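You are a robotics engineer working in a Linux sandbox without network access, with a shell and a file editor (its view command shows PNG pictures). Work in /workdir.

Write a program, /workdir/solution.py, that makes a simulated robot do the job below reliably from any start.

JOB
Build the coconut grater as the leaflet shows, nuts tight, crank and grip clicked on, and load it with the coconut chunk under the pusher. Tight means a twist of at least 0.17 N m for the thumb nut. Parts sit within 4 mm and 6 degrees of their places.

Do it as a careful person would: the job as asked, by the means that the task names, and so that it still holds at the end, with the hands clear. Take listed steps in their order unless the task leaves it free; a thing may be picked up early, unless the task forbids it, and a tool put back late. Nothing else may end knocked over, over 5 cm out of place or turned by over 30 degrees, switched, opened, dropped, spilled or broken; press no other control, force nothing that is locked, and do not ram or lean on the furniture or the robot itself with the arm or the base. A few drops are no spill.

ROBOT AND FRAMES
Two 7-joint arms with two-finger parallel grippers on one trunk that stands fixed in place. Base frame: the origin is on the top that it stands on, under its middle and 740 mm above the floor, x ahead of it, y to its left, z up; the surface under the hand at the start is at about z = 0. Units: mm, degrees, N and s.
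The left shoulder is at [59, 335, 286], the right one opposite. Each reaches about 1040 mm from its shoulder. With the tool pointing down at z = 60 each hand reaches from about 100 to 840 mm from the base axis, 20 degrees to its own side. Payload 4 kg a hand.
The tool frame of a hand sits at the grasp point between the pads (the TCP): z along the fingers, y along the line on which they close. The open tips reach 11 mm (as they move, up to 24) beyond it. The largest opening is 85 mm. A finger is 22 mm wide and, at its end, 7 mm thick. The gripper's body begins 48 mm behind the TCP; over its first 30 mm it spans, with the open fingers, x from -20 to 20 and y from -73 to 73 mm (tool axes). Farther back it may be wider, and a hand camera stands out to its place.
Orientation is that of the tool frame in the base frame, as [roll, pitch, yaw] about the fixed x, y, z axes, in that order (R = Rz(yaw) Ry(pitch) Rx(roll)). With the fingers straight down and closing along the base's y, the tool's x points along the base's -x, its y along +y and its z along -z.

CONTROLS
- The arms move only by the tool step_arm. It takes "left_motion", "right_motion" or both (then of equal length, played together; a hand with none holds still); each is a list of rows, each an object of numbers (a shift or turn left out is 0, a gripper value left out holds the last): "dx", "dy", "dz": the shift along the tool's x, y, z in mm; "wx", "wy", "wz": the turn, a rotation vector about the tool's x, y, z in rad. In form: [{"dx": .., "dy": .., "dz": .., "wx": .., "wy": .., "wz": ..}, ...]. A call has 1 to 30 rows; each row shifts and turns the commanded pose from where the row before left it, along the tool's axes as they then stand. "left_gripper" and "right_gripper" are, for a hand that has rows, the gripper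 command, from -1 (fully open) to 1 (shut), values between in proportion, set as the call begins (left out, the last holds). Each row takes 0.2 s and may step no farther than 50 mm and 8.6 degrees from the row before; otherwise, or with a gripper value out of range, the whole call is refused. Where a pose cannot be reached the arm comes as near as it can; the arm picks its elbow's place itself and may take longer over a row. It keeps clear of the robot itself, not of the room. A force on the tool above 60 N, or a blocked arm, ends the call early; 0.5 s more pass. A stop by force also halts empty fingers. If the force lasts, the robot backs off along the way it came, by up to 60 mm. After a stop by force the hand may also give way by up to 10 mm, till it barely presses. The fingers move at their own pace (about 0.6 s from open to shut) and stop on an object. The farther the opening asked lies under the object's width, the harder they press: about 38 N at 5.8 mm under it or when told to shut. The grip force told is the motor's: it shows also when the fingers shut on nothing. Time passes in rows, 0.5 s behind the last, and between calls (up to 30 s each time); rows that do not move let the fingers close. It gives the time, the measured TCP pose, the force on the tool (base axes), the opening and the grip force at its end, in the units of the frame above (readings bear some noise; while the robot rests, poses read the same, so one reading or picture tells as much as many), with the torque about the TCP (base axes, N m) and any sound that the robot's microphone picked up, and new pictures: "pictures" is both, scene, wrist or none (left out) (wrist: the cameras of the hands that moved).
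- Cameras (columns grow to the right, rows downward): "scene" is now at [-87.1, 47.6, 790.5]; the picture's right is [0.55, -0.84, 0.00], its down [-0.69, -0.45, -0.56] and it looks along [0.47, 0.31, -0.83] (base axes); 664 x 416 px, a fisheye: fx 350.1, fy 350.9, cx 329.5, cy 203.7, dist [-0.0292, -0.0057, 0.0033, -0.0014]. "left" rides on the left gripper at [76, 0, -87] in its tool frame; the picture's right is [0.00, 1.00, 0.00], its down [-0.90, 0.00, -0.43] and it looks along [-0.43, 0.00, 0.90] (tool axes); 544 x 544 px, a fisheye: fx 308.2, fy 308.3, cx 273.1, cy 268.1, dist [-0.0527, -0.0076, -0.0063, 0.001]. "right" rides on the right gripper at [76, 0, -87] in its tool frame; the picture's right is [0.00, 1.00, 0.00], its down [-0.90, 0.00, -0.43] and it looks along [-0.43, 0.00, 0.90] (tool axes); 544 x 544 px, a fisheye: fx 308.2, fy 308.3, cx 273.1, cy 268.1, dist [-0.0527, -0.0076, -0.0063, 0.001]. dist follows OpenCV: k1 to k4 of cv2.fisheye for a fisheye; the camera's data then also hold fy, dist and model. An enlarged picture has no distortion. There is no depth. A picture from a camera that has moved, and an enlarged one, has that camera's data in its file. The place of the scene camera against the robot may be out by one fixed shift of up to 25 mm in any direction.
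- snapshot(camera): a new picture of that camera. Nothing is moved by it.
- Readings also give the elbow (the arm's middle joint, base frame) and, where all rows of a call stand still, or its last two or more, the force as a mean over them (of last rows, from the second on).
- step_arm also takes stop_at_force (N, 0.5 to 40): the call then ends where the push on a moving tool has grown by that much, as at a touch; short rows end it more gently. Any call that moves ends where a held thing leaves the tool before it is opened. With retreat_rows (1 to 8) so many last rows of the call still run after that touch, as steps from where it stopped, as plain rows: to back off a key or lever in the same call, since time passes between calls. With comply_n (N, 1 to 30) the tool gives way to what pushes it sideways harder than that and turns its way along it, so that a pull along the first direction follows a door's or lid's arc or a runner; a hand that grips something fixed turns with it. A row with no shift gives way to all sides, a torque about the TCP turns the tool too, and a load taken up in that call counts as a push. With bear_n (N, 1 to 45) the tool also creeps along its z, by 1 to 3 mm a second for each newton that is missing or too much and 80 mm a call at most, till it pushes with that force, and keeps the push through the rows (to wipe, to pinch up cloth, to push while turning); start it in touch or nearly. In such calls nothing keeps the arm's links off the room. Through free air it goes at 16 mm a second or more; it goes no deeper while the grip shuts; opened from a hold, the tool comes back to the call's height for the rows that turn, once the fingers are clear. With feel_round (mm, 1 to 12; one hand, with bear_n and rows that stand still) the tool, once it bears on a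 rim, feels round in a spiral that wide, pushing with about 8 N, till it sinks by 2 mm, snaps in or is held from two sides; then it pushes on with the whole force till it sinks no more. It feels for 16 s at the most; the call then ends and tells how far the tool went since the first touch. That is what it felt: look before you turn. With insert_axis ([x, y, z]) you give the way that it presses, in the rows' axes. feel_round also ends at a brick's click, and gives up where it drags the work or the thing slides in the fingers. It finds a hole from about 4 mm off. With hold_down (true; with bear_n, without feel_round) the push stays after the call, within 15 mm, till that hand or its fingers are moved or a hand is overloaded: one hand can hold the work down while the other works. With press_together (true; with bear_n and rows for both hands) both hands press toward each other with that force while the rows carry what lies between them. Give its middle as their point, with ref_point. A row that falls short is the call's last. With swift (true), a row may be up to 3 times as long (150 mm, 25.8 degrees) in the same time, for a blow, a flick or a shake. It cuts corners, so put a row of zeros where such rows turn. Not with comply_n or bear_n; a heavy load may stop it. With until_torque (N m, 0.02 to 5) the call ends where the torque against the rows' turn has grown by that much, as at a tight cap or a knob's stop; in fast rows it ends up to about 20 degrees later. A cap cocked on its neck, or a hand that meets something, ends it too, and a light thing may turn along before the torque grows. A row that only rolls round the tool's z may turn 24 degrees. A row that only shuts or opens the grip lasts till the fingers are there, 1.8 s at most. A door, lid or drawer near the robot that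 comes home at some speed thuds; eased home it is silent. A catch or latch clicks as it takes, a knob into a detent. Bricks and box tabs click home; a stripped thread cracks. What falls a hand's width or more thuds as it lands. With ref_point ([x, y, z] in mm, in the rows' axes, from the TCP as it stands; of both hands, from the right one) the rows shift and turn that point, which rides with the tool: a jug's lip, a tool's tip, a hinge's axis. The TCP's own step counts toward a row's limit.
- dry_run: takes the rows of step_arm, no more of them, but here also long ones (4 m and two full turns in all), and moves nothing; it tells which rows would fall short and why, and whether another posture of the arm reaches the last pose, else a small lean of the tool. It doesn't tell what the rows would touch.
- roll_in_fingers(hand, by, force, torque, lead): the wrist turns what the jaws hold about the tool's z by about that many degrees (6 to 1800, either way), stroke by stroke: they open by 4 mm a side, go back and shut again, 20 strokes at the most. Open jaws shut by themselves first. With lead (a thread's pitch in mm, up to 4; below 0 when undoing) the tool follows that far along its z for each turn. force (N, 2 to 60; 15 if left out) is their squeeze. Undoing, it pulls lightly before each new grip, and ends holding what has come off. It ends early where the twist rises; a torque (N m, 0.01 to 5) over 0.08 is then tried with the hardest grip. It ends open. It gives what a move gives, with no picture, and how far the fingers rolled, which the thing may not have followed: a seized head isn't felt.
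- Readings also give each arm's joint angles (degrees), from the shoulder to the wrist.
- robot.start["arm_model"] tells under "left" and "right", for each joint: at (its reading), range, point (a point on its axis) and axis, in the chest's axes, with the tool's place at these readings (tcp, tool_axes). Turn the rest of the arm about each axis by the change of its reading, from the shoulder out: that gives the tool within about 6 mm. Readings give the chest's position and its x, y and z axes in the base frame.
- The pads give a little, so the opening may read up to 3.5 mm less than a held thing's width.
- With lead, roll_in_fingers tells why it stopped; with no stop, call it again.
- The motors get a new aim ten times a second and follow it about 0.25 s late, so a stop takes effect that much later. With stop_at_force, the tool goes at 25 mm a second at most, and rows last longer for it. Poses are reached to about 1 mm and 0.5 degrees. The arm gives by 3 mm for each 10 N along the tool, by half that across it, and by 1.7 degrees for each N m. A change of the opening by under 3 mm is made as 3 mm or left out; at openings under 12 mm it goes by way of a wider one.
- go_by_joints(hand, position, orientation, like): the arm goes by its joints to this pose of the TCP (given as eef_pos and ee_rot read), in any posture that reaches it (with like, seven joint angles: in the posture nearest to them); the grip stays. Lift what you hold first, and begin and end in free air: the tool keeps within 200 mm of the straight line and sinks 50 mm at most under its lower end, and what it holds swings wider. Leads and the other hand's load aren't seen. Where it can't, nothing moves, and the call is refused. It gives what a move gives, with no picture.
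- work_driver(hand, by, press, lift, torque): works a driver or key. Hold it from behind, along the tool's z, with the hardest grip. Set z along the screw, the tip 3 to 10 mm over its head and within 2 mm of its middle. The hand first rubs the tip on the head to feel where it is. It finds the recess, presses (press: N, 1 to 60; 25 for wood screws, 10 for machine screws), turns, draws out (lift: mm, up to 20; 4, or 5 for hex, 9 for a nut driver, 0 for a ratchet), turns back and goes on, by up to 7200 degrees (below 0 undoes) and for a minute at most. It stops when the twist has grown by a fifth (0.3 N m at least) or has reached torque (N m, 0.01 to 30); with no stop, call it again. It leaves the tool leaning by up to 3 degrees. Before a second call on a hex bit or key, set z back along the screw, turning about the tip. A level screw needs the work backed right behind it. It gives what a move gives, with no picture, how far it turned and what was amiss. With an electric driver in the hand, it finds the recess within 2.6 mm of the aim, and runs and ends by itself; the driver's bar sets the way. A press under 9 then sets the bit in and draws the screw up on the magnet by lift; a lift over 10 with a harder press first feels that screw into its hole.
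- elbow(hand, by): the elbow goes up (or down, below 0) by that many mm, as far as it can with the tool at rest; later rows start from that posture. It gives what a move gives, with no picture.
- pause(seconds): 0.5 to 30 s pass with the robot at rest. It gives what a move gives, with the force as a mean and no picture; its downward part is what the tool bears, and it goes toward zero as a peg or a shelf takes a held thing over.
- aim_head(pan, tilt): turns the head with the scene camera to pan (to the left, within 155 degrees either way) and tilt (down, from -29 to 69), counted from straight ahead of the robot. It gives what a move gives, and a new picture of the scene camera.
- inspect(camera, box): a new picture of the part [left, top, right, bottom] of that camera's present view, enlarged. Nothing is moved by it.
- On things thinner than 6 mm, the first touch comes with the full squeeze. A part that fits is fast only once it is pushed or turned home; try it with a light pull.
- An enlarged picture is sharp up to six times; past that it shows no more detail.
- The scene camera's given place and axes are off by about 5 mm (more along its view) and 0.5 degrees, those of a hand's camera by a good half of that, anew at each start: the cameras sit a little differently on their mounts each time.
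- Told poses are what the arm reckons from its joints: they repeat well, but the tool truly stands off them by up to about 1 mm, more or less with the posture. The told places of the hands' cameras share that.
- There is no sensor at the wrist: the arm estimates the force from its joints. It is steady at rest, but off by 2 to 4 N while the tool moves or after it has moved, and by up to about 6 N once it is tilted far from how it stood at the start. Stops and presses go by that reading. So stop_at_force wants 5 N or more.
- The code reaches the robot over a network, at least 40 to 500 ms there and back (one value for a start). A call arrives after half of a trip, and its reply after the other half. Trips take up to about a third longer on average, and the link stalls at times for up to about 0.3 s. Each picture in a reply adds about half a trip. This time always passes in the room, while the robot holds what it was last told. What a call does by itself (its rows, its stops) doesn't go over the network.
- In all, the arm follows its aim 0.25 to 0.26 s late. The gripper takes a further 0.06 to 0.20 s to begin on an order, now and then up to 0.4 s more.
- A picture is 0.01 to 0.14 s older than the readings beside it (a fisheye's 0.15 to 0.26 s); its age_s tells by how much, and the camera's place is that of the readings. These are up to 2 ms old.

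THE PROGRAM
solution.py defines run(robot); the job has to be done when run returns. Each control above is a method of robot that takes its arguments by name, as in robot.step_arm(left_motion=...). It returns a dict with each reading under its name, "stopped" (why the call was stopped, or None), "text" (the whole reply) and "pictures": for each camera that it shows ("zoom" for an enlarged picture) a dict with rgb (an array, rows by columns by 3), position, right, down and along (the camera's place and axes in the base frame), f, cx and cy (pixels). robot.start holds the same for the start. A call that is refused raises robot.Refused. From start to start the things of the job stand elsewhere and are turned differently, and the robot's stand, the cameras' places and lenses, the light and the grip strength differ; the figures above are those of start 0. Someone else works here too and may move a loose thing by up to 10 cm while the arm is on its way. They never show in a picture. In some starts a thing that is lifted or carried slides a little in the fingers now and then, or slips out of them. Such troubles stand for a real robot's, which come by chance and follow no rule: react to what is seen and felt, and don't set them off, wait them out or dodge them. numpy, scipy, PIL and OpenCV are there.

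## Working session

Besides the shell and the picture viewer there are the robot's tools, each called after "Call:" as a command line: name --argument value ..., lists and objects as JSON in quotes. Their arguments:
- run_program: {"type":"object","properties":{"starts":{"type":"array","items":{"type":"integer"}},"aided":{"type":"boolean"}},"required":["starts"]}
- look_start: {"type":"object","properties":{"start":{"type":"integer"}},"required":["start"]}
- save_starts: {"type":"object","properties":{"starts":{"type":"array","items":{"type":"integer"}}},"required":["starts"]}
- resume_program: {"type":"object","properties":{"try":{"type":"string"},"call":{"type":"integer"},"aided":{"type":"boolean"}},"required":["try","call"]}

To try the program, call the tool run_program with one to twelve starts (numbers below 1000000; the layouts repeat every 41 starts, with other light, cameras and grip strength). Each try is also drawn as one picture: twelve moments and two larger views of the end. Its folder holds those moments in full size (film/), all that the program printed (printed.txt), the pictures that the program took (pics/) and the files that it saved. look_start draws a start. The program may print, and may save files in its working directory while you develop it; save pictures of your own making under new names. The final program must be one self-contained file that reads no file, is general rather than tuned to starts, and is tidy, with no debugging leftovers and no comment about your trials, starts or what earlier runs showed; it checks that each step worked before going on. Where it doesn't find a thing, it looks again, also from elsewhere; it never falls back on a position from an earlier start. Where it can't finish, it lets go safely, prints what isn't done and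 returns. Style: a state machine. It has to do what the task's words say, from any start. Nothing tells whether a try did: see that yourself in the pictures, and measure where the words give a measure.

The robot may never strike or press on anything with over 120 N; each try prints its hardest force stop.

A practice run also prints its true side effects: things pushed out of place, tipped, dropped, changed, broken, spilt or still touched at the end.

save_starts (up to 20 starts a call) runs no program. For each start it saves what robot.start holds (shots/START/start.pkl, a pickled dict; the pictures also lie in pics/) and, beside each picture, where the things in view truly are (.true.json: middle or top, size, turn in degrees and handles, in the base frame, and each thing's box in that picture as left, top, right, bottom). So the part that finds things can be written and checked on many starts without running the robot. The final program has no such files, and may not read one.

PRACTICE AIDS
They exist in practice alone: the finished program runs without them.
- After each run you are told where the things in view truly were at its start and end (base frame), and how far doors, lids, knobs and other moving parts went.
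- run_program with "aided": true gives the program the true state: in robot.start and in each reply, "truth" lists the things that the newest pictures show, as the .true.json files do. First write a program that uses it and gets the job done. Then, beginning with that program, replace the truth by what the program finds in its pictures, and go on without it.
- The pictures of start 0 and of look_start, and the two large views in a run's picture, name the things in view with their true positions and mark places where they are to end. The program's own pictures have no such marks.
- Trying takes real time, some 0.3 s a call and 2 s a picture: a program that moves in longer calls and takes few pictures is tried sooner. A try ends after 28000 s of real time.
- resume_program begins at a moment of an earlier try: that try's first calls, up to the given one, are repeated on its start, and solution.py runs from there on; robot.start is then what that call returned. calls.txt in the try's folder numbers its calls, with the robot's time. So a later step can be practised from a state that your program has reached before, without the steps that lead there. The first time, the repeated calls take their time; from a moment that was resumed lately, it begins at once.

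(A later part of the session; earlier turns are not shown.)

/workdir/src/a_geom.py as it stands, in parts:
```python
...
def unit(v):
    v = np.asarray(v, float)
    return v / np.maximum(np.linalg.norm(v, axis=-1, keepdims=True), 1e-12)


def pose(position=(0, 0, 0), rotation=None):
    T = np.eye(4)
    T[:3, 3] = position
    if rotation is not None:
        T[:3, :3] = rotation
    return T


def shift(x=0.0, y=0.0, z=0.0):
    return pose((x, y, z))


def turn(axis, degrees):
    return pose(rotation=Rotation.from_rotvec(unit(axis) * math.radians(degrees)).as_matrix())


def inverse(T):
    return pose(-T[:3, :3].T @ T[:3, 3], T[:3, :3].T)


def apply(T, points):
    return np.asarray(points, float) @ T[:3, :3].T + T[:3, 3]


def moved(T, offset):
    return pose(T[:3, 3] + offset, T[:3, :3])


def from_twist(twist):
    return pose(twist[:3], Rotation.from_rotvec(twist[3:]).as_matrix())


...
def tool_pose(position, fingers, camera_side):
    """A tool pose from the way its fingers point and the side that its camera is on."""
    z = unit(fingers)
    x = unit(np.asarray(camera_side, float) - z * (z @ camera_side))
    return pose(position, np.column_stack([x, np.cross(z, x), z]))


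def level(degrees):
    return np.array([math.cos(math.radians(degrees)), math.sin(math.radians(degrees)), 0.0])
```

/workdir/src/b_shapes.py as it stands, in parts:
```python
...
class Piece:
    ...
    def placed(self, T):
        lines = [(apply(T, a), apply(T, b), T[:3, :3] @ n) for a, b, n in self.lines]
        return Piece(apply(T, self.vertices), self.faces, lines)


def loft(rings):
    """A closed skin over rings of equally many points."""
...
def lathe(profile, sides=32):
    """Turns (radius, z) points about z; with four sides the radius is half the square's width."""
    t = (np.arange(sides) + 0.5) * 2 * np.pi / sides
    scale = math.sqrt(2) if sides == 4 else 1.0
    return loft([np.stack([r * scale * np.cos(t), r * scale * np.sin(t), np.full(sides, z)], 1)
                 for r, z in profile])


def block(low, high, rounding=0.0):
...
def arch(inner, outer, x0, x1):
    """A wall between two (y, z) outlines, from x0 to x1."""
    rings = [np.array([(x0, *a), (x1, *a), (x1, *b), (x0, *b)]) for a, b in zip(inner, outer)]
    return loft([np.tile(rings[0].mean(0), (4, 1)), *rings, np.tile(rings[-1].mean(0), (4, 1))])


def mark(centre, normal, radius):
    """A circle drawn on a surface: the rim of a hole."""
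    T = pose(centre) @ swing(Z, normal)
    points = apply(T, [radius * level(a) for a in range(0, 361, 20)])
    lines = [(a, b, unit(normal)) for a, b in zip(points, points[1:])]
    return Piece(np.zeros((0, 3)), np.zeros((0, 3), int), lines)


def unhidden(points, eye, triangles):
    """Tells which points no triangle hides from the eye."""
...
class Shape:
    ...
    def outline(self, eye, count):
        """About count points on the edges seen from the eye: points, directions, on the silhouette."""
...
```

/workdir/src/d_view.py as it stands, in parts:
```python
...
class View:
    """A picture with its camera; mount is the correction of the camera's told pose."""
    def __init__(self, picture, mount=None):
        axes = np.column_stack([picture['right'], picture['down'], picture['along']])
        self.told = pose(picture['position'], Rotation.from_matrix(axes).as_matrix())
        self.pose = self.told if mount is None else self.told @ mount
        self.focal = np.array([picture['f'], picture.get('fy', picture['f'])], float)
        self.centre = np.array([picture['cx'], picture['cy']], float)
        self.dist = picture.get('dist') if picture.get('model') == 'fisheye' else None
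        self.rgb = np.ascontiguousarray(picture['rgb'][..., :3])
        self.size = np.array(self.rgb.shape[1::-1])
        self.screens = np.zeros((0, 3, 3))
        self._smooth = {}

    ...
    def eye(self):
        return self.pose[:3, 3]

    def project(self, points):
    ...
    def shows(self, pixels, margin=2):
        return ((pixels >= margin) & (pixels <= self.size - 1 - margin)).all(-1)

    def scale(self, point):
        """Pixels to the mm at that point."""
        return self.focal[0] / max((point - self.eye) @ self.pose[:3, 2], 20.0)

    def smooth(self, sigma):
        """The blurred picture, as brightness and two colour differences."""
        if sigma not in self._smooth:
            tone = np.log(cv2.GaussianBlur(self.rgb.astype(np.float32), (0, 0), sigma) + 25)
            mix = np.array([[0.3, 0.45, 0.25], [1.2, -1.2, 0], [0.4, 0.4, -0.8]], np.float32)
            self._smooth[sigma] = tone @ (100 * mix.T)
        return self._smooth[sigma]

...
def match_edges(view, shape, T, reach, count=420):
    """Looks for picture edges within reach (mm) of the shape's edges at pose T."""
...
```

View /workdir/pics/a.png

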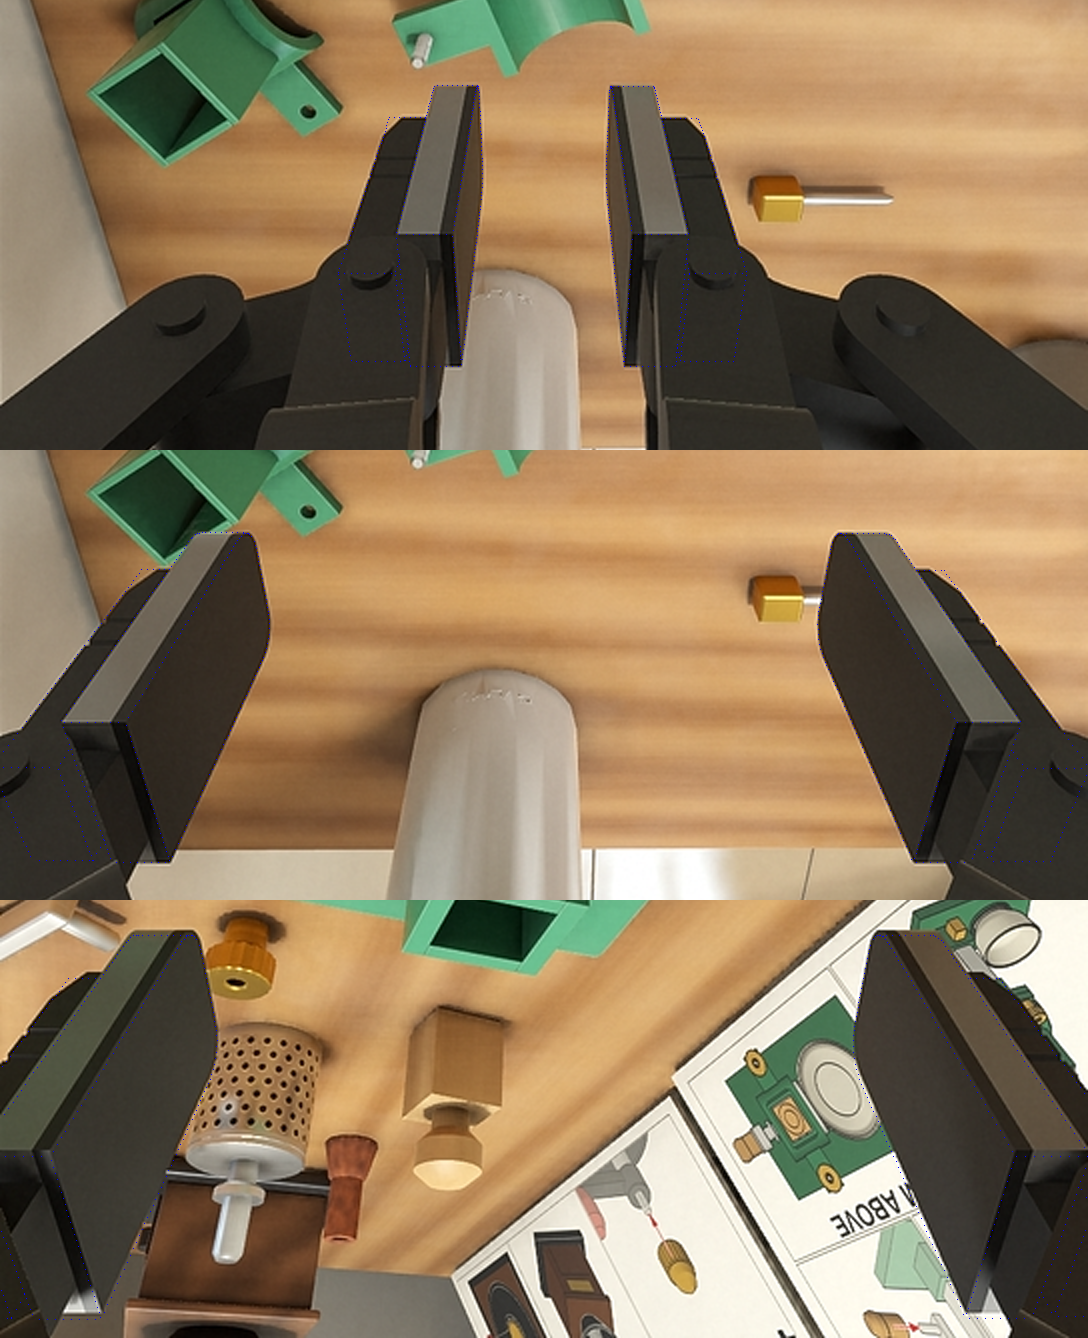

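```bash
cd /workdir; cat > src/c_parts.py <<'EOF'
# ----------------------------------------------------------------------------
# The gripper and the parts of the kit, each in a frame of its own.
# ----------------------------------------------------------------------------

OPEN = 85.0


def tip_reach(width):
    """How far beyond the TCP the finger tips are at this opening."""
    return 24.2 - 57.15 * (1 - math.sqrt(1 - ((width / 2 - 5.6) / 57.15) ** 2))


def pads(width):
    tip = tip_reach(width)
    side = [(11, tip - 37.5)] + [(6 + 5 * math.cos(a), tip - 5 + 5 * math.sin(a)) for a in np.linspace(0, np.pi / 2, 5)]
    side += [(-x, z) for x, z in side[::-1]]
    pieces = []
    for sign in (1, -1):
        inner, outer = sign * (width / 2 + 0.2), sign * (width / 2 + 6.85)
        pieces.append(loft([[(0, inner, tip - 15)] * len(side), [(x, inner, z) for x, z in side],
                            [(x, outer, z) for x, z in side], [(0, outer, tip - 15)] * len(side)]))
    return pieces


def linkage(width):
    """Triangles round all of the gripper but its pads: what it hides from its own camera."""
    tip, face = tip_reach(width), width / 2
    pieces = [block((-20, -42, -100), (20, 42, -48))]
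    for sign in (1, -1):
        sections = [(8, face + 7, face + 14, tip - 6), (9, face + 7, face + 14, tip - 37),
                    (15, face - 1, face + 31, tip - 39), (20, 5, 72, -78)]
        rings = [[(x, sign * a, z), (-x, sign * a, z), (-x, sign * b, z), (x, sign * b, z)] for x, a, b, z in sections]
        pieces.append(loft([[np.mean(rings[0], 0)] * 4, *rings, [np.mean(rings[-1], 0)] * 4]))
    return np.concatenate([p.vertices[p.faces] for p in pieces])


def hand_spheres(width):
    """Spheres (x, y, z, radius) in the tool frame that cover the hand, with a little room to spare."""
    tip, face = tip_reach(width), width / 2
    balls = []
    for s in (1, -1):
        balls += [(x, s * (face + 3.5), tip - back, 3.6) for x in (-7.2, 0, 7.2) for back in (3.8, 12, 22, 33)]
        balls += [(0, s * (face + 7), tip - back, 7.5) for back in (13, 22, 32)]
        knuckle, elbow = np.array([face + 21, tip - 46]), np.array([58 + face * 0.1, -72 - face * 0.35])
        for x in (-6, 6):
            balls.append((x, s * (face + 7), tip - 44, 9))
            balls += [(x, s * y, z, 10.5) for y, z in np.linspace(knuckle, elbow, 4)]
        balls += [(0, s * 22, -68, 22), (0, s * 24, -90, 25), (64, s * 24, -158, 28)]
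    balls += [(0, 0, -68, 22), (0, 0, -120, 42), (0, 0, -155, 46), (-38, 0, -105, 26),
              (88, 0, -104, 25), (55, 0, -116, 16), (64, 0, -158, 28)]
    return np.array(balls)


@dataclass
class Grasp:
    tool: np.ndarray
    width: float
    opening: float
    cost: float


def grasps(point, fingers, closing, width, depth, tilts=(0,), spare=14.0, cost=0.0, best_tilt=0.0, best_side=0):
    """Grasps that put a point of the part between the pads, depth mm from their tips.

    The tool is tilted about the closing line, and its camera is on either side.
    """
    found = []
    for tilt in tilts:
        z = turn(closing, tilt)[:3, :3] @ fingers
        tip = np.add(point, z * (depth - 6 * abs(math.sin(math.radians(tilt)))))
        for side in (1, -1):
            tool = tool_pose(tip - z * tip_reach(width), z, side * np.cross(closing, z))
            price = cost + (abs(tilt - best_tilt) / 20) ** 1.5 + (1.5 if side == -best_side else 0)
            found.append(Grasp(tool, width, min(width + spare, OPEN), price))
    return found


def shaft_grasps():
    """The drum's shaft, held aslant with a corner of the pads next to the collar."""
    found = []
    for tilt, cost in ((45, 0), (35, 0.6), (55, 0.3), (65, 1.0), (25, 2.0), (75, 2.5)):
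        z = turn(Y, tilt)[:3, :3] @ -Z
        x = np.cross(Y, z)
        corner = np.array([0, 0, 75.3]) - 6 * x * np.sign(-x[2])
        for side in (1, -1):
            found.append(Grasp(tool_pose(corner + z * (5 - tip_reach(12)), z, side * x), 12, 32, cost))
    return found


def about_z(count):
    return [turn(Z, 360 * k / count) for k in range(count)]


def half_circle(radius, z, side):
    t = np.linspace(0, np.pi, 17)
    return np.stack([radius * np.cos(t), z + side * radius * np.sin(t)], 1)


def housing(z, side):
    """The half pipe of the cradle or the hood, with its notched end wall."""
    notch = ([(7, z + side * 6.5 * k / 4) for k in range(4)] + [(7 - 14 * k / 8, z + side * 6.5) for k in range(9)]
             + [(-7, z + side * 6.5 * k / 4) for k in (3, 2, 1, 0)])
    outer = half_circle(32, z, side)
    return [arch(half_circle(25.7, z, side), outer, -28, 22), arch(notch, outer, 22, 28)]


def tube(inner, outer, bottom, top, sides):
    return lathe([(inner, bottom), (outer, bottom), (outer, top), (inner, top), (inner, bottom)], sides)


def box(low, high):
    return np.add(high, low) / 2, np.subtract(high, low) / 2, 0.0


def rod(radius, bottom, top, x=0.0, y=0.0):
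    return np.array([x, y, (bottom + top) / 2]), np.array([radius, radius, (top - bottom) / 2]), radius


@dataclass
class Kind:
    """A kind of part: its looks, its solids, how it rests on the table and how it may be held."""
    label: str
    colour: str
    shape: Shape
    solids: list
    symmetries: list
    grasps: list = field(default_factory=list)
    rests: list = field(default_factory=lambda: [np.eye(4)])
    turned: bool = False


def make_kinds():
    both = (1, -1)
    leans = (0, 15, -15, 30, -30)
    kinds = {
        'base': Kind(
            'base', 'green',
            Shape([block((-95, -60, 0), (95, 60, 14), 3), tube(14.5, 21.5, 14, 44.2, 4).placed(shift(40)),
                   tube(29, 31.8, 14, 18.3, 32).placed(shift(-33)), *(mark((40, s * 21.5, 30), s * Y, 3.5) for s in both)]),
            [box((-95, -60, 0), (95, 60, 14)), box((18.5, -21.5, 14), (61.5, 21.5, 44)), rod(32, 14, 18.5, -33)],
            about_z(1)),
        'bowl': Kind(
            'catch bowl', 'white',
            Shape([lathe([(0, 0), (26.4, 0), (26.4, 5), (37.3, 15), (40.8, 27), (43.2, 41.3), (40.1, 41.3),
                          (37.8, 27), (34.3, 16), (22.6, 3.1), (0, 3.1)], 40)]),
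            [rod(27, 0, 8), rod(39, 8, 22), rod(43.3, 22, 41.5)], about_z(12),
            grasps((39.6, 0, 34), turn(Y, 10)[:3, :3] @ -Z, turn(Y, 10)[:3, :3] @ X, 4, 8, (0, 15, -15), spare=18),
            turned=True),
        'post': Kind(
            'post', 'steel',
            Shape([lathe([(0, 0), (12.5, 0), (13.95, 2), (13.95, 85), (9, 85), (9, 99), (7, 101), (0, 101)], 4),
                   *(mark((0, s * 13.95, 16), s * Y, 4) for s in both)]),
            [box((-14, -14, 0), (14, 14, 85)), box((-9, -9, 85), (9, 9, 101))], about_z(2),
            [g for closing in (X, Y) for g in grasps((0, 0, 74), -Z, closing, 28, 10, leans + (45, -45))]),
        'pin': Kind(
            'lock pin', 'brass',
            Shape([block((-9, -9, 0), (9, 9, 20), 1.5), lathe([(0, 0), (3, 0), (3, -46), (1.2, -51), (0, -51)], 20)]),
            [box((-9, -9, 0), (9, 9, 20)), rod(3, -51, 0)], about_z(4),
            grasps((0, 0, 13.5), -Y, X, 18, 7, (0, 15, 30, 45), best_tilt=20, best_side=-1),
            [shift(0, 0, 9) @ turn(X, 90)]),
        'cradle': Kind(
            'drum cradle', 'green',
            Shape([*housing(49.5, -1), block((-16.6, -16.6, 0), (16.6, 16.6, 21)),
                   block((-12.1, 29, 42.3), (12.1, 66.1, 49.3), 0.8), block((-12.1, -66.1, 42.3), (12.1, -29, 49.3), 0.8),
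                   *(lathe([(0, 49.3), (3, 49.3), (3, 68.8), (2, 69.8), (0, 69.8)], 16).placed(shift(0, s * 56)) for s in both)]),
            [box((-28, -32, 18), (28, 32, 49.5)), box((-17, -17, 0), (17, 17, 18)), box((-12, -66, 42), (12, 66, 49.5)),
             *(rod(3, 49, 70, 0, s * 56) for s in both)], about_z(1),
            grasps((0, 0, 49.5), -Z, X, 56, 34.5, (0,), spare=16)
            + grasps((0, 0, 49.5), -Z, X, 56, 36, (15, -15, 28, -28), spare=16)),
        'drum': Kind(
            'grater drum', 'steel',
            Shape([lathe([(0, 0), (25.1, 0), (25.1, 53.1), (6, 53.1), (6, 65.3), (10.6, 65.3), (10.6, 68.8), (6, 68.8),
                          (6, 90.2), (4.3, 92.5), (0, 92.5)])]),
            [rod(25, 0, 53), rod(10.6, 65, 69), rod(6, 53, 92.5)], about_z(24), shaft_grasps(), turned=True),
        'hood': Kind(
            'feed hood', 'green',
            Shape([*housing(0, 1), tube(17.2, 20.7, 24, 77.8, 4),
                   block((-12.1, 29, 0.2), (12.1, 66.1, 7.8), 0.8), block((-12.1, -66.1, 0.2), (12.1, -29, 7.8), 0.8),
                   *(mark((0, s * 56, 7.8), Z, 3.7) for s in both)]),
            [box((-28, -32, 0), (28, 32, 18)), box((-28, -26, 18), (28, 26, 32)), box((-21, -21, 32), (21, 21, 78)),
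             box((-12, -66, 0), (12, 66, 8))], about_z(1),
            [g for closing in (X, Y) for g in grasps((0, 0, 62), -Z, closing, 41.5, 12, leans)]),
        'nut': Kind(
            'thumb nut', 'brass',
            Shape([lathe([(3.3, 0), (8, 0), (8, 12.6), (12.2, 12.6), (12.2, 23.8), (4.3, 23.8), (3.3, 22.7), (3.3, 0)])]),
            [rod(8, 0, 12.6), rod(12.4, 12.6, 24)], about_z(12), grasps((0, 0, 18), -Z, X, 24, 8)[:1], turned=True),
        'crank': Kind(
            'crank', 'steel',
            Shape([lathe([(0, 12), (6.2, 12), (6.2, 1.3), (7.8, 0), (12.1, 0), (12.1, 16.2), (10.9, 17.4), (0, 17.4)]),
                   block((9, -8, 0.2), (78, 8, 8.2), 1.2),
                   lathe([(0, 8.2), (4, 8.2), (4, 29.8), (2.6, 31.4), (0, 31.4)], 20).placed(shift(70))]),
            [rod(12, 0, 17.5), box((9, -8, 0), (78, 8, 8.3)), rod(4, 8, 31.5, 70)], about_z(1),
            [g for up in both for g in grasps((0, 0, 21), -up * Y, up * X, 24, 10, (0, 15, 30), best_tilt=15, best_side=-1)],
            [shift(0, 0, 12) @ turn(Y, 2.9) @ turn(X, s * 90) for s in both]),
        'grip': Kind(
            'crank grip', 'wood',
            Shape([lathe([(0, 20), (4.3, 20), (4.3, 1.5), (5.9, 0), (10.1, 0), (10.6, 0.5), (10.6, 26), (12.1, 36.4),
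                          (9.2, 44.4), (8, 45.2), (0, 45.2)]),
                   *(Piece(np.zeros((0, 3)), np.zeros((0, 3), int), [(10.65 * level(a) + 26 * Z, 10.65 * level(a + 15) + 26 * Z, level(a + 7.5))])
                     for a in range(0, 360, 15))]),
            [rod(11, 0, 28), rod(12, 28, 45)], about_z(24),
            grasps((0, 0, 14.5), -Y, X, 21, 8.5, (15, 30, 45), best_tilt=30, best_side=-1),
            [shift(0, 0, 10.5) @ turn(X, 87.7)], turned=True),
        'chunk': Kind(
            'coconut chunk', 'nut meat',
            Shape([block((-11.9, -11.9, 0), (11.9, 11.9, 20.8), 2), block((-11.9, -11.9, 20.8), (11.9, 11.9, 23.6), 1.2)]),
            [box((-12, -12, 0), (12, 12, 24))], about_z(4), grasps((0, 0, 20), -Z, X, 24, 5, (0, 15, -15))[::2]),
        'pusher': Kind(
            'pusher', 'wood',
            Shape([block((-16, -16, 0), (16, 16, 39.8)),
                   lathe([(0, 39.8), (8, 39.8), (8, 51), (14, 54), (14, 64), (8, 69), (0, 69)])]),
            [box((-16, -16, 0), (16, 16, 40)), rod(14, 40, 69)], about_z(4),
            grasps((0, 0, 40), -Z, X, 32, 7.5, (0, 15, -15, 30, -30))[::2]),
    }
    return kinds


EOF
cat >> src/d_view.py <<'EOF'
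def edge_maps(view, blur):
    """For each of eight directions, how near each pixel is to an edge that faces that way."""
    if ('maps', blur) not in view.cache:
        tone = view.smooth(0.9 if blur < 2.5 else 1.3)
        gx, gy = (cv2.Sobel(tone, cv2.CV_32F, *order, scale=0.25) for order in ((1, 0), (0, 1)))
        xx, yy, xy = (gx * gx).sum(2), (gy * gy).sum(2), (gx * gy).sum(2)
        facing = 0.5 * np.arctan2(2 * xy, xx - yy)
        slope = np.sqrt(xx + yy) * (0.9 if blur < 2.5 else 1.3)
        u, v = np.meshgrid(*(np.arange(n, dtype=np.float32) for n in view.size))
        ridge = np.ones(slope.shape, bool)
        for s in (1, -1):
            ridge &= slope >= cv2.remap(slope, u + s * np.cos(facing), v + s * np.sin(facing), cv2.INTER_LINEAR)
        strength = np.clip((slope - 2.0) / 5.0, 0, 1) * ridge
        maps = []
        for k in range(8):
            wide = cv2.dilate(strength * np.clip((np.cos(2 * (facing - k * np.pi / 8)) - 0.5) / 0.35, 0, 1).astype(np.float32),
                              cv2.getStructuringElement(cv2.MORPH_ELLIPSE, (2 * round(blur) + 1,) * 2))
            maps.append(cv2.GaussianBlur(wide, (0, 0), 0.6 * blur))
        view.cache['maps', blur] = np.array(maps)
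    return view.cache['maps', blur]


def scan(view, shape, poses, tolerance, count=160):
    """Scores poses of a shape that lie close together by the picture edges under its edges."""
    middle = poses[len(poses) // 2]
    points, directions, _ = shape.outline(apply(inverse(middle), view.eye), count)
    world = apply(middle, points)
    keep = view.shows(view.project(world)) & unhidden(world, view.eye, view.screens)
    if keep.sum() < 12:
        return np.zeros(len(poses))
    maps = edge_maps(view, max(1, round(tolerance * view.scale(apply(middle, shape.middle)))))
    rotations, origins = poses[:, :3, :3].transpose(0, 2, 1), poses[:, None, :3, 3]
    pixels = view.project(points[keep] @ rotations + origins)
    tangents = view.project((points + directions)[keep] @ rotations + origins) - pixels
    bins = np.round(np.arctan2(tangents[..., 0], -tangents[..., 1]) * 8 / np.pi).astype(int) % 8
    u, v = np.clip(np.round(pixels), 0, view.size - 1).astype(int).transpose(2, 0, 1)
    return maps[bins, v, u].mean(1)


def fit(sights, spread, reaches, start=None):
    """Finds the values that lay shapes on their edges, and the share of edge points that agree.

    A sight is (view, shape, place); place(values) gives the shape's pose. The values are
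    expected within spread of zero.
    """
    spread = np.asarray(spread, float)
    values = np.zeros(len(spread)) if start is None else np.array(start, float)
    free = np.flatnonzero(spread)
    prior = 1 / spread[free] ** 2

    def errors(at):
        return np.concatenate([m.errors(view, place(at)) for m, (view, _, place) in zip(matches, sights)])

    for reach in reaches:
        matches = [match_edges(view, shape, place(values), reach) for view, shape, place in sights]
        trust = np.concatenate([m.weights * np.where(m.silhouette, 1.0, 0.6) for m in matches])
        if len(trust) < 12:
            return values, 0.0
        blur = np.concatenate([np.full(len(m.weights), max(0.35 * reach, 0.6 / m.scale)) for m in matches])
        miss = errors(values)
        nudges = 0.01 * spread[free, None] * np.eye(len(spread))[free]
        slopes = np.stack([(errors(values + d) - miss) / d.sum() for d in nudges], 1)
        for _ in range(3):
            weights = 0.15 * trust / (blur * (1 + (miss / blur) ** 2)) ** 2
            change = -np.linalg.solve(slopes.T @ (slopes * weights[:, None]) + np.diag(prior),
                                      slopes.T @ (weights * miss) + prior * values[free])
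            values[free] += change
            miss = miss + slopes @ change
    near = np.concatenate([np.full(len(m.weights), max(0.5, 1.0 / m.scale)) for m in matches])
    return values, float(np.mean(np.concatenate([m.weights for m in matches]) * (np.abs(miss) < near)))


def locate(views, shape, guess, spread, frame=None, seeds=3):
    """Refines a pose; spread is how far it may be off along and about the axes of frame (mm, degrees)."""
    frame = shift(*apply(guess, shape.middle)) if frame is None else frame
    spread = np.concatenate([spread[:3], np.radians(spread[3:])])
    local = inverse(frame) @ guess

    def place(values):
        return frame @ from_twist(values) @ local

    lever = np.linalg.norm(apply(local, shape.corners), axis=1).max()
    extents = 2 * spread * (1, 1, 1, lever, lever, lever)
    pitch = 0.9
    while np.prod(2 * (extents // pitch) + 1) > 4000:
        pitch *= 1.15
    axes = [np.arange(-(e // pitch), e // pitch + 1) * pitch for e in extents]
    grid = np.stack(np.meshgrid(*axes, indexing='ij'), -1).reshape(-1, 6)
    twists = grid / (1, 1, 1, lever, lever, lever)
    moves = np.tile(np.eye(4), (len(grid), 1, 1))
    moves[:, :3, 3], moves[:, :3, :3] = twists[:, :3], Rotation.from_rotvec(twists[:, 3:]).as_matrix()
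    merit = sum(scan(view, shape, frame @ moves @ local, 0.6 * pitch) for view in views) / len(views)
    merit -= 0.01 * ((twists / np.maximum(spread, 1e-9)) ** 2).sum(1)
    results = []
    for _ in range(seeds):
        k = merit.argmax()
        if results and merit[k] < 0.75 * top:
            break
        top = merit[k] if not results else top
        reaches = [r for r in (3.0, 2.0) if r < 1.5 * pitch] + [1.4, 1.0, 0.7]
        values, score = fit([(view, shape, place) for view in views], spread, reaches, twists[k])
        results.append((score - 0.005 * ((values / np.maximum(spread, 1e-9)) ** 2).sum(), score, place(values)))
        merit[np.linalg.norm(grid - grid[k], axis=1) < 2.1 * pitch] = -1
    _, score, found = max(results, key=lambda r: r[0])
    return found, score


EOF
sed -i 's/self._smooth/self.cache/g' src/d_view.py
cat > src/e_room.py <<'EOF'
# ----------------------------------------------------------------------------
# The arms' kinematics, and the room that they must keep clear of.
# ----------------------------------------------------------------------------

class Chain:
    """One arm's joints. Angles are in radians here; everything works on whole batches."""

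    SWIVELS = np.radians([0, 20, -20, 45, -45, 75, -75, 110, -110])
    LINKS = [(1, 3, t, 58) for t in (0.45, 0.7)] + [(1, 3, 1.0, 66)] + \
            [(3, 5, t, 57) for t in (0.25, 0.5, 0.75)] + [(3, 5, 1.0, 62)] + [(5, 6, t, 52) for t in (0.35, 0.7)]

    def __init__(self, start, side):
        model, chest = start['arm_model'][side], np.array(start['chest position'])
        self.limits = np.radians(model['range'])
        self.points, self.axes = np.array(model['point']) + chest, unit(model['axis'])
        self.tool = pose(np.array(model['tcp']) + chest, Rotation.from_matrix(np.array(model['tool_axes']).T).as_matrix())
        tools, points, axes = self.forward(-np.radians([model['at']]))
        self.tool, self.points, self.axes = tools[0], points[0], axes[0]
        self.signs = np.sign(self.axes[np.arange(7), [2, 1, 2, 1, 2, 1, 2]])
        self.radii = np.array([link[3] for link in self.LINKS], float)

    def forward(self, joints):
        """Tool poses, and a point and the direction of each joint's axis."""
        count = len(joints)
        rotation, offset = np.tile(np.eye(3), (count, 1, 1)), np.zeros((count, 3))
        points, axes = np.zeros((count, 7, 3)), np.zeros((count, 7, 3))
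        for k in range(7):
            points[:, k], axes[:, k] = rotation @ self.points[k] + offset, rotation @ self.axes[k]
            cross = np.cross(np.eye(3), self.axes[k])
            angle = joints[:, k, None, None]
            rotation = rotation @ (np.eye(3) + np.sin(angle) * cross + (1 - np.cos(angle)) * (cross @ cross))
            offset = points[:, k] - rotation @ self.points[k]
        tools = np.tile(np.eye(4), (count, 1, 1))
        tools[:, :3, :3], tools[:, :3, 3] = rotation @ self.tool[:3, :3], rotation @ self.tool[:3, 3] + offset
        return tools, points, axes

    def seeds(self, targets):
        """Rough postures for each target: every swivel of the elbow, with the wrist bent either way."""
        heights = self.points[:, 2]
        upper, fore, hand = heights[3] - heights[1], heights[5] - heights[3], self.tool[2, 3] - heights[5]
        index, swivel = (a.ravel() for a in np.meshgrid(np.arange(len(targets)), self.SWIVELS))
        wrist = targets[index, :3, 3] - hand * targets[index, :3, 2] - self.points[1]
        bend = np.arccos(np.clip(((wrist ** 2).sum(1) - upper ** 2 - fore ** 2) / (2 * upper * fore), -1, 1))
        vx, vy, vz = fore * np.sin(bend) * np.cos(swivel), fore * np.sin(bend) * np.sin(swivel), upper + fore * np.cos(bend)
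        lean = np.arccos(np.clip(wrist[:, 2] / np.hypot(vx, vz), -1, 1)) - np.arctan2(vx, vz)
        pan = np.arctan2(wrist[:, 1], wrist[:, 0]) - np.arctan2(vy, vx * np.cos(lean) + vz * np.sin(lean))
        forearm = (Rotation.from_euler('ZYZ', np.stack([pan, lean, swivel], 1))
                   * Rotation.from_rotvec(bend[:, None] * Y)).as_matrix()
        rest = forearm.transpose(0, 2, 1) @ targets[index, :3, :3] @ self.tool[:3, :3].T
        a, b, c = np.arctan2(rest[:, 1, 2], rest[:, 0, 2]), np.arccos(np.clip(rest[:, 2, 2], -1, 1)), np.arctan2(rest[:, 2, 1], -rest[:, 2, 0])
        joints = np.concatenate([np.stack([pan, lean, swivel, bend, a, b, c], 1),
                                 np.stack([pan, lean, swivel, bend, a + np.pi, -b, c + np.pi], 1)])
        joints = (joints * self.signs + np.pi) % (2 * np.pi) - np.pi
        usable = self.margin(joints) > 0
        return np.tile(index, 2)[usable], joints[usable]

    def track(self, joints, targets, rounds=4):
        """Moves postures to their targets with the least joint motion; tells which arrive."""
        for _ in range(rounds + 1):
            tools, points, axes = self.forward(joints)
            twist = Rotation.from_matrix(targets[:, :3, :3] @ tools[:, :3, :3].transpose(0, 2, 1)).as_rotvec()
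            miss = np.concatenate([(targets[:, :3, 3] - tools[:, :3, 3]) / 300, twist], 1)
            if np.abs(miss).max() < 0.002:
                break
            columns = np.concatenate([np.cross(axes, tools[:, None, :3, 3] - points) / 300, axes], 2)
            step = columns @ np.linalg.solve(columns.transpose(0, 2, 1) @ columns + 2e-3 * np.eye(6), miss[..., None])
            joints = joints + np.clip(step[..., 0], -0.4, 0.4)
        return joints, np.abs(miss).max(1) < 0.01, self.link_spheres(points)

    def link_spheres(self, points):
        return np.stack([points[:, a] + t * (points[:, b] - points[:, a]) for a, b, t, _ in self.LINKS], 1)

    def margin(self, joints):
        """Degrees left before the nearest joint limit."""
        return np.degrees(np.minimum(joints - self.limits[:, 0], self.limits[:, 1] - joints).min(-1))

    def strain(self, joints):
        """A price for postures near limits or with the wrist straight, and for a swivelled arm."""
        room = np.degrees(np.minimum(joints - self.limits[:, 0], self.limits[:, 1] - joints))
        angles = np.degrees(np.abs(joints))
        return ((np.maximum((30, 20, 30, 15, 30, 18, 30) - room, 0) / 8) ** 2).sum(-1) \
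            + (np.maximum(25 - angles[..., 5], 0) / 10) ** 2 \
            + (angles[..., 2] / 70) ** 2 + (angles[..., 4] / 100) ** 2 + (angles[..., 0] / 120) ** 2


class Solids:
    """Boxes and upright rods, for the distance of spheres from them."""

    def __init__(self, entries=()):
        self.entries = list(entries)

    def add(self, T, solids):
        self.entries += [(T @ shift(*middle), half, radius) for middle, half, radius in solids]
        return self

    def plus(self, T, solids):
        return Solids(self.entries).add(T, solids)

    def clearance(self, centres, radii, far=60.0):
        """For each batch of spheres (batches, spheres, 3), the least distance to any solid."""
        least = np.full(len(centres), far)
        if not len(centres):
            return least
        centres = centres.astype(np.float32)
        low, high = centres.min(1) - radii.max() - far, centres.max(1) + radii.max() + far
        for T, half, radius in self.entries:
            extent = np.abs(T[:3, :3]) @ half
            near = np.flatnonzero(((high > T[:3, 3] - extent) & (low < T[:3, 3] + extent)).all(1))
            if not len(near):
                continue
            local = np.abs((centres[near] - T[:3, 3].astype(np.float32)) @ T[:3, :3].astype(np.float32))
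            if radius:
                across = np.hypot(local[..., 0], local[..., 1]) - radius
            else:
                a, b = local[..., 0] - half[0], local[..., 1] - half[1]
                across = np.hypot(np.maximum(a, 0), np.maximum(b, 0)) + np.minimum(np.maximum(a, b), 0)
            along = local[..., 2] - half[2]
            distance = np.hypot(np.maximum(across, 0), np.maximum(along, 0)) + np.minimum(np.maximum(across, along), 0)
            least[near] = np.minimum(least[near], (distance - radii).min(1))
        return least

    def hand_clearance(self, tools, spheres):
        return self.clearance(spheres[:, :3] @ tools[:, :3, :3].transpose(0, 2, 1) + tools[:, None, :3, 3], spheres[:, 3])


def cover(solids, T):
    """Spheres that roughly cover a part's solids, in the frame in which the part has pose T."""
    balls = []
    for middle, half, _ in solids:
        radius = max(half.min(), 6.0)
        spans = [np.linspace(-r, r, math.ceil(r / radius) + 1) if r > 0.5 else [0] for r in half - radius]
        points = np.stack(np.meshgrid(*spans), -1).reshape(-1, 3) + middle
        balls += [(*p, 1.15 * radius) for p in apply(T, points)]
    return np.array(balls)


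def crowding(clearance, wanted):
    """A price that rises as the clearance falls short of the one wanted, without bound at a touch."""
    return np.where(clearance > 0, 3 * np.maximum(1 - clearance / wanted, 0) ** 2, np.inf)


EOF
cat > dev/load.py <<'EOF'
import glob,pickle,json,time,sys,os
for f in sorted(glob.glob('/workdir/src/*.py')): exec(compile(open(f).read(),f,'exec'))
from PIL import Image
np.set_printoptions(precision=2,suppress=True,linewidth=200)
def overlay(view,items,up=1,col=(0,0,255)):
    im=cv2.resize(view.rgb,None,fx=up,fy=up,interpolation=cv2.INTER_CUBIC)
    for shape,T in items:
        p,_,s=shape.outline(apply(inverse(T),view.eye),900); w=apply(T,p); w=w[unhidden(w,view.eye,view.screens)]
        for u in (view.project(w)+0.5)*up-0.5:
            if 0<=u[0]<im.shape[1]-1 and 0<=u[1]<im.shape[0]-1: im[int(round(u[1])),int(round(u[0]))]=col
    return im
def sheet(ims,fn,cols=4,size=544):
    ims=[cv2.resize(i,(size,size),interpolation=cv2.INTER_AREA) if i.shape[:2]!=(size,size) else i for i in ims]
    while len(ims)%cols: ims.append(ims[0]*0)
    Image.fromarray(np.vstack([np.hstack(ims[i:i+cols]) for i in range(0,len(ims),cols)])).save(fn)
EOF
cat > dev/t4.py <<'EOF'
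exec(open('/workdir/dev/load.py').read())
t=time.time(); K=make_kinds(); print('kinds',time.time()-t,{k:len(v.shape.triangles) for k,v in K.items()})
st=pickle.load(open('/workdir/shots/0/start.pkl','rb'))
for side in ('left','right'):
    c=Chain(st,side); print(c.signs,c.tool,c.points)
    q=np.radians([st[side+'_joint angles']]); T=c.forward(q)[0]; print(T[0])
    i,s=c.seeds(T); print(np.degrees(s)); q2,ok,_=c.track(s,T[i]); print(ok,np.degrees(q2-s).max(1))
D,Ts,mounts,_=pickle.load(open('/workdir/dev/dims2.pkl','rb')); L=pickle.load(open('/workdir/runs/005_start0/views.pkl','rb'))
Ts['pin']=pose((160.3,171,0))@K['pin'].rests[0]@turn(Y,180); Ts['crank']=pose((257,7.3,0))@turn(Z,54.3)@K['crank'].rests[0]; Ts['grip']=pose((208.9,-0.2,0))@turn(Z,-66)@K['grip'].rests[0]
rng=np.random.default_rng(0)
for i,v in enumerate(L):
    k=v['name'].split()[-1]
    if i==25: continue
    view=View(v['zoom'],mounts[v['h']]); g=moved(Ts[k],[*rng.uniform(-6,6,2),0]); c=shift(*apply(g,K[k].shape.middle)); ang=0 if k in('bowl','drum','nut') else rng.uniform(-6,6); g=c@turn(Z,ang)@inverse(c)@g
    t=time.time(); T,s=locate([view],K[k].shape,g,(4,4,0.3,0,0,0 if k in('bowl','drum','nut') else 4))
    print(k,i,T[:3,3]-Ts[k][:3,3],round(gap(T,Ts[k])[1],1),round(s,2),round(time.time()-t,2),end=' | ' if i%2 else '\n')
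EOF
python3 dev/t4.py
```

```text
kinds 0.0795745849609375 {'base': 524, 'bowl': 720, 'post': 48, 'pin': 356, 'cradle': 952, 'drum': 576, 'hood': 776, 'nut': 448, 'crank': 740, 'grip': 576, 'chunk': 472, 'pusher': 336}
[-1.  1.  1.  1.  1.  1.  1.] [[  -1.      0.      0.     59.89]
 [  -0.     -1.      0.    328.64]
 [   0.      0.      1.   1330.24]
 [   0.      0.      0.      1.  ]] [[  60.    329.9   157.3 ]
 [  60.01  335.23  285.6 ]
 [  59.95  341.63  496.04]
 [  59.97  335.23  706.37]
 [  59.93  328.88  914.82]
 [  59.95  328.74 1020.74]
 [  59.94  328.56 1188.24]]
[[ -1.    -0.    -0.   367.27]
 [ -0.     1.    -0.   458.2 ]
 [  0.    -0.    -1.   350.44]
 [  0.     0.     0.     1.  ]]
[[ -21.8     2.78    0.     95.62    0.02   81.68 -158.3 ]
 [  -2.96    2.95   20.     95.62   -1.     81.69 -157.02]
 [ -40.64    2.95  -20.     95.62    1.03   81.69 -159.59]
 [  20.08    3.83   45.     95.62   -2.71   81.76 -154.85]
 [ -63.68    3.83  -45.     95.62    2.74   81.77 -161.76]
 [  43.97    8.24   75.     95.62   -8.     82.39 -148.14]
 [ -87.57    8.24  -75.     95.62    8.03   82.39 -168.47]
 [  40.71   37.57  110.     95.62  -35.22   97.51 -111.39]
 [ -84.31   37.57 -110.     95.62   35.25   97.53  154.79]
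 [  43.97    8.24   75.     95.62  172.    -82.39   31.86]
 [ -87.57    8.24  -75.     95.62 -171.97  -82.39   11.53]
 [  40.71   37.57  110.     95.62  144.78  -97.51   68.61]
 [ -84.31   37.57 -110.     95.62 -144.75  -97.53  -25.21]]
[ True  True  True  True  True  True  True  True  True  True  True  True  True] [1.13 1.12 0.88 0.86 1.91 3.36 3.91 3.1  3.6  3.31 3.9  3.02 3.56]
[ 1.  1. -1.  1. -1.  1. -1.] [[  -1.      0.      0.     59.98]
 [  -0.     -1.      0.   -328.78]
 [   0.      0.      1.   1330.25]
 [   0.      0.      0.      1.  ]] [[  60.   -330.1   157.3 ]
 [  60.   -335.42  285.6 ]
 [  59.95 -341.88  496.02]
 [  59.96 -335.46  706.41]
 [  59.95 -329.1   914.86]
 [  60.04 -328.93 1020.75]
 [  59.99 -328.75 1188.15]]
[[ -1.    -0.    -0.   375.22]
 [ -0.     1.     0.    24.12]
 [  0.     0.    -1.   243.45]
 [  0.     0.     0.     1.  ]]
[[  48.73   25.94    0.     84.75   -0.05   69.3   131.31]
 [  35.79   26.96  -20.     84.75    9.45   69.94  122.99]
 [  61.67   26.96   20.     84.75   -9.55   69.96  139.63]
 [  21.15   31.54  -45.     84.75   22.7    73.09  111.5 ]
 [  76.31   31.54   45.     84.75  -22.79   73.13  151.11]
 [   9.5    43.96  -75.     84.75   42.41   83.47   95.04]
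 [  87.95   43.96   75.     84.75  -42.49   83.53  167.56]
 [  10.76   68.05 -110.     84.75   68.48  110.45   76.65]
 [  86.7    68.05  110.     84.75  -68.54  110.53 -174.08]
 [  35.79   26.96  -20.     84.75 -170.55  -69.94  -57.01]
 [  61.67   26.96   20.     84.75  170.45  -69.96  -40.37]
 [  21.15   31.54  -45.     84.75 -157.3   -73.09  -68.5 ]
 [  76.31   31.54   45.     84.75  157.21  -73.13  -28.89]
 [   9.5    43.96  -75.     84.75 -137.59  -83.47  -84.96]
 [  87.95   43.96   75.     84.75  137.51  -83.53  -12.44]
 [  10.76   68.05 -110.     84.75 -111.52 -110.45 -103.35]
 [  86.7    68.05  110.     84.75  111.46 -110.53    5.92]]
[ True  True  True  True  True  True  True  True  True  True  True  True  True  True  True  True  True] [0.82 0.58 1.38 0.76 2.01 1.24 2.48 1.33 2.47 0.5  1.37 0.74 1.97 1.21 2.4  1.33 2.35]
base 0 [-0.18  0.02  0.23] 0.0 0.82 0.13
base 1 [ 0.38 -0.51 -0.  ] 0.0 0.81 0.1 | base 2 [ 0.02 -0.57  0.  ] 0.1 0.72 0.11
base 3 [0.13 1.33 0.17] 0.1 0.74 0.09 | base 4 [-0.46 -0.17  0.24] 0.0 0.73 0.11
base 5 [-0.25  0.18  0.03] 0.0 0.8 0.1 | base 6 [-0.09 -0.08  0.31] 0.0 0.76 0.1
bowl 7 [-0.32 -0.26  0.06] 0.0 0.58 0.05 | bowl 8 [-0.   -0.16 -0.  ] 0.0 0.72 0.05
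bowl 9 [-0.05  0.29  0.16] 0.0 0.74 0.05 | bowl 10 [-0.07  0.03  0.25] 0.0 0.65 0.05
bowl 11 [0.03 0.13 0.2 ] 0.0 0.72 0.05 | post 12 [ 0.3   0.17 -0.03] 0.1 0.97 0.11
post 13 [-1.96  0.14 -0.27] 0.3 0.94 0.12 | post 14 [-0.27  0.11 -0.07] 0.6 0.94 0.11
post 15 [ 0.54 -0.46 -0.05] 0.1 0.96 0.12 | post 16 [ 0.31  0.9  -0.25] 0.4 0.97 0.11
cradle 17 [-0.2   0.01  0.07] 0.1 0.89 0.09 | cradle 18 [ 0.03  0.21 -0.01] 0.0 0.9 0.08
cradle 19 [0.06 0.01 0.24] 0.0 0.92 0.08 | cradle 20 [0.   0.25 0.11] 0.0 0.88 0.09
cradle 21 [-0.11  0.22  0.15] 0.0 0.86 0.08 | cradle 22 [0.36 0.12 0.03] 0.1 0.92 0.08
hood 23 [ 0.29 -0.08  0.04] 0.0 0.88 0.08 | hood 24 [-0.03 -0.01 -0.06] 0.0 0.77 0.09
hood 26 [-0.4   0.25  0.04] 0.0 0.96 0.08
chunk 27 [-0.19  0.17 -0.04] 0.0 0.99 0.07 | chunk 28 [ 0.29  0.06 -0.2 ] 0.3 0.96 0.1
chunk 29 [-0.25  0.55 -0.05] 0.9 0.96 0.09 | chunk 30 [-0.14 -0.69 -0.16] 1.3 0.9 0.1
chunk 31 [ 0.72 -1.4  -0.09] 1.2 0.91 0.09 | chunk 32 [ 0.6   0.4  -0.15] 0.9 0.85 0.09
pin 33 [ 0.2  -0.42 -0.05] 0.1 0.84 0.12 | pin 34 [ 0.37 -0.42 -0.02] 0.4 0.95 0.12
pin 35 [1.16 0.6  0.05] 0.4 0.91 0.12 | drum 36 [-0.07  0.08  0.1 ] 0.0 0.81 0.05
drum 37 [0.02 0.06 0.11] 0.0 0.93 0.05 | drum 38 [-0.18  0.17  0.03] 0.0 0.9 0.05
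drum 39 [ 0.18 -0.04  0.22] 0.0 0.9 0.05 | drum 40 [-0.17 -0.1   0.14] 0.0 0.95 0.05
drum 41 [0.34 0.06 0.19] 0.0 0.94 0.05 | drum 42 [0.   0.24 0.18] 0.0 0.88 0.05
pusher 43 [ 0.28 -0.09  0.27] 0.0 0.77 0.13 | pusher 44 [-0.36  0.21  0.  ] 0.2 0.91 0.12
pusher 45 [-0.59  0.57 -0.06] 0.0 0.93 0.12 | pusher 46 [ 0.08 -0.06  0.2 ] 0.1 0.88 0.12
pusher 47 [0.28 0.04 0.11] 0.1 0.85 0.11 | pusher 48 [ 0.17 -0.28  0.13] 0.1 0.89 0.12
pusher 49 [-0.07  0.3   0.17] 0.2 0.87 0.12 | nut 50 [ 0.07 -0.33 -0.02] 0.0 1.0 0.05
nut 51 [ 0.34 -0.06 -0.06] 0.0 0.92 0.06 | nut 52 [-0.01  0.08 -0.02] 0.0 0.91 0.06
nut 53 [-0.22  0.5  -0.05] 0.0 0.9 0.06 | nut 54 [-0.04 -0.01 -0.03] 0.0 0.99 0.06
nut 55 [-0.14  0.36  0.06] 0.0 0.98 0.06 | nut 56 [ 0.01 -0.09 -0.09] 0.0 0.99 0.06
crank 57 [-0.43  1.36 -0.07] 0.5 0.8 0.11 | crank 58 [-0.15 -0.8  -0.06] 0.0 0.65 0.1
crank 59 [0.22 0.19 0.02] 0.3 0.69 0.12 | crank 60 [ 0.76 -0.73  0.13] 0.4 0.68 0.12
crank 61 [0.   0.78 0.04] 0.5 0.8 0.12 | grip 62 [-0.27  0.4  -0.04] 0.4 0.96 0.1
grip 63 [-0.24 -0.28 -0.1 ] 0.4 0.88 0.09 | grip 64 [ 0.67  0.09 -0.09] 0.1 0.94 0.09
grip 65 [-0.11  0.19 -0.05] 0.2 0.98 0.1 | grip 66 [ 0.35  0.38 -0.05] 0.3 0.98 0.09
```

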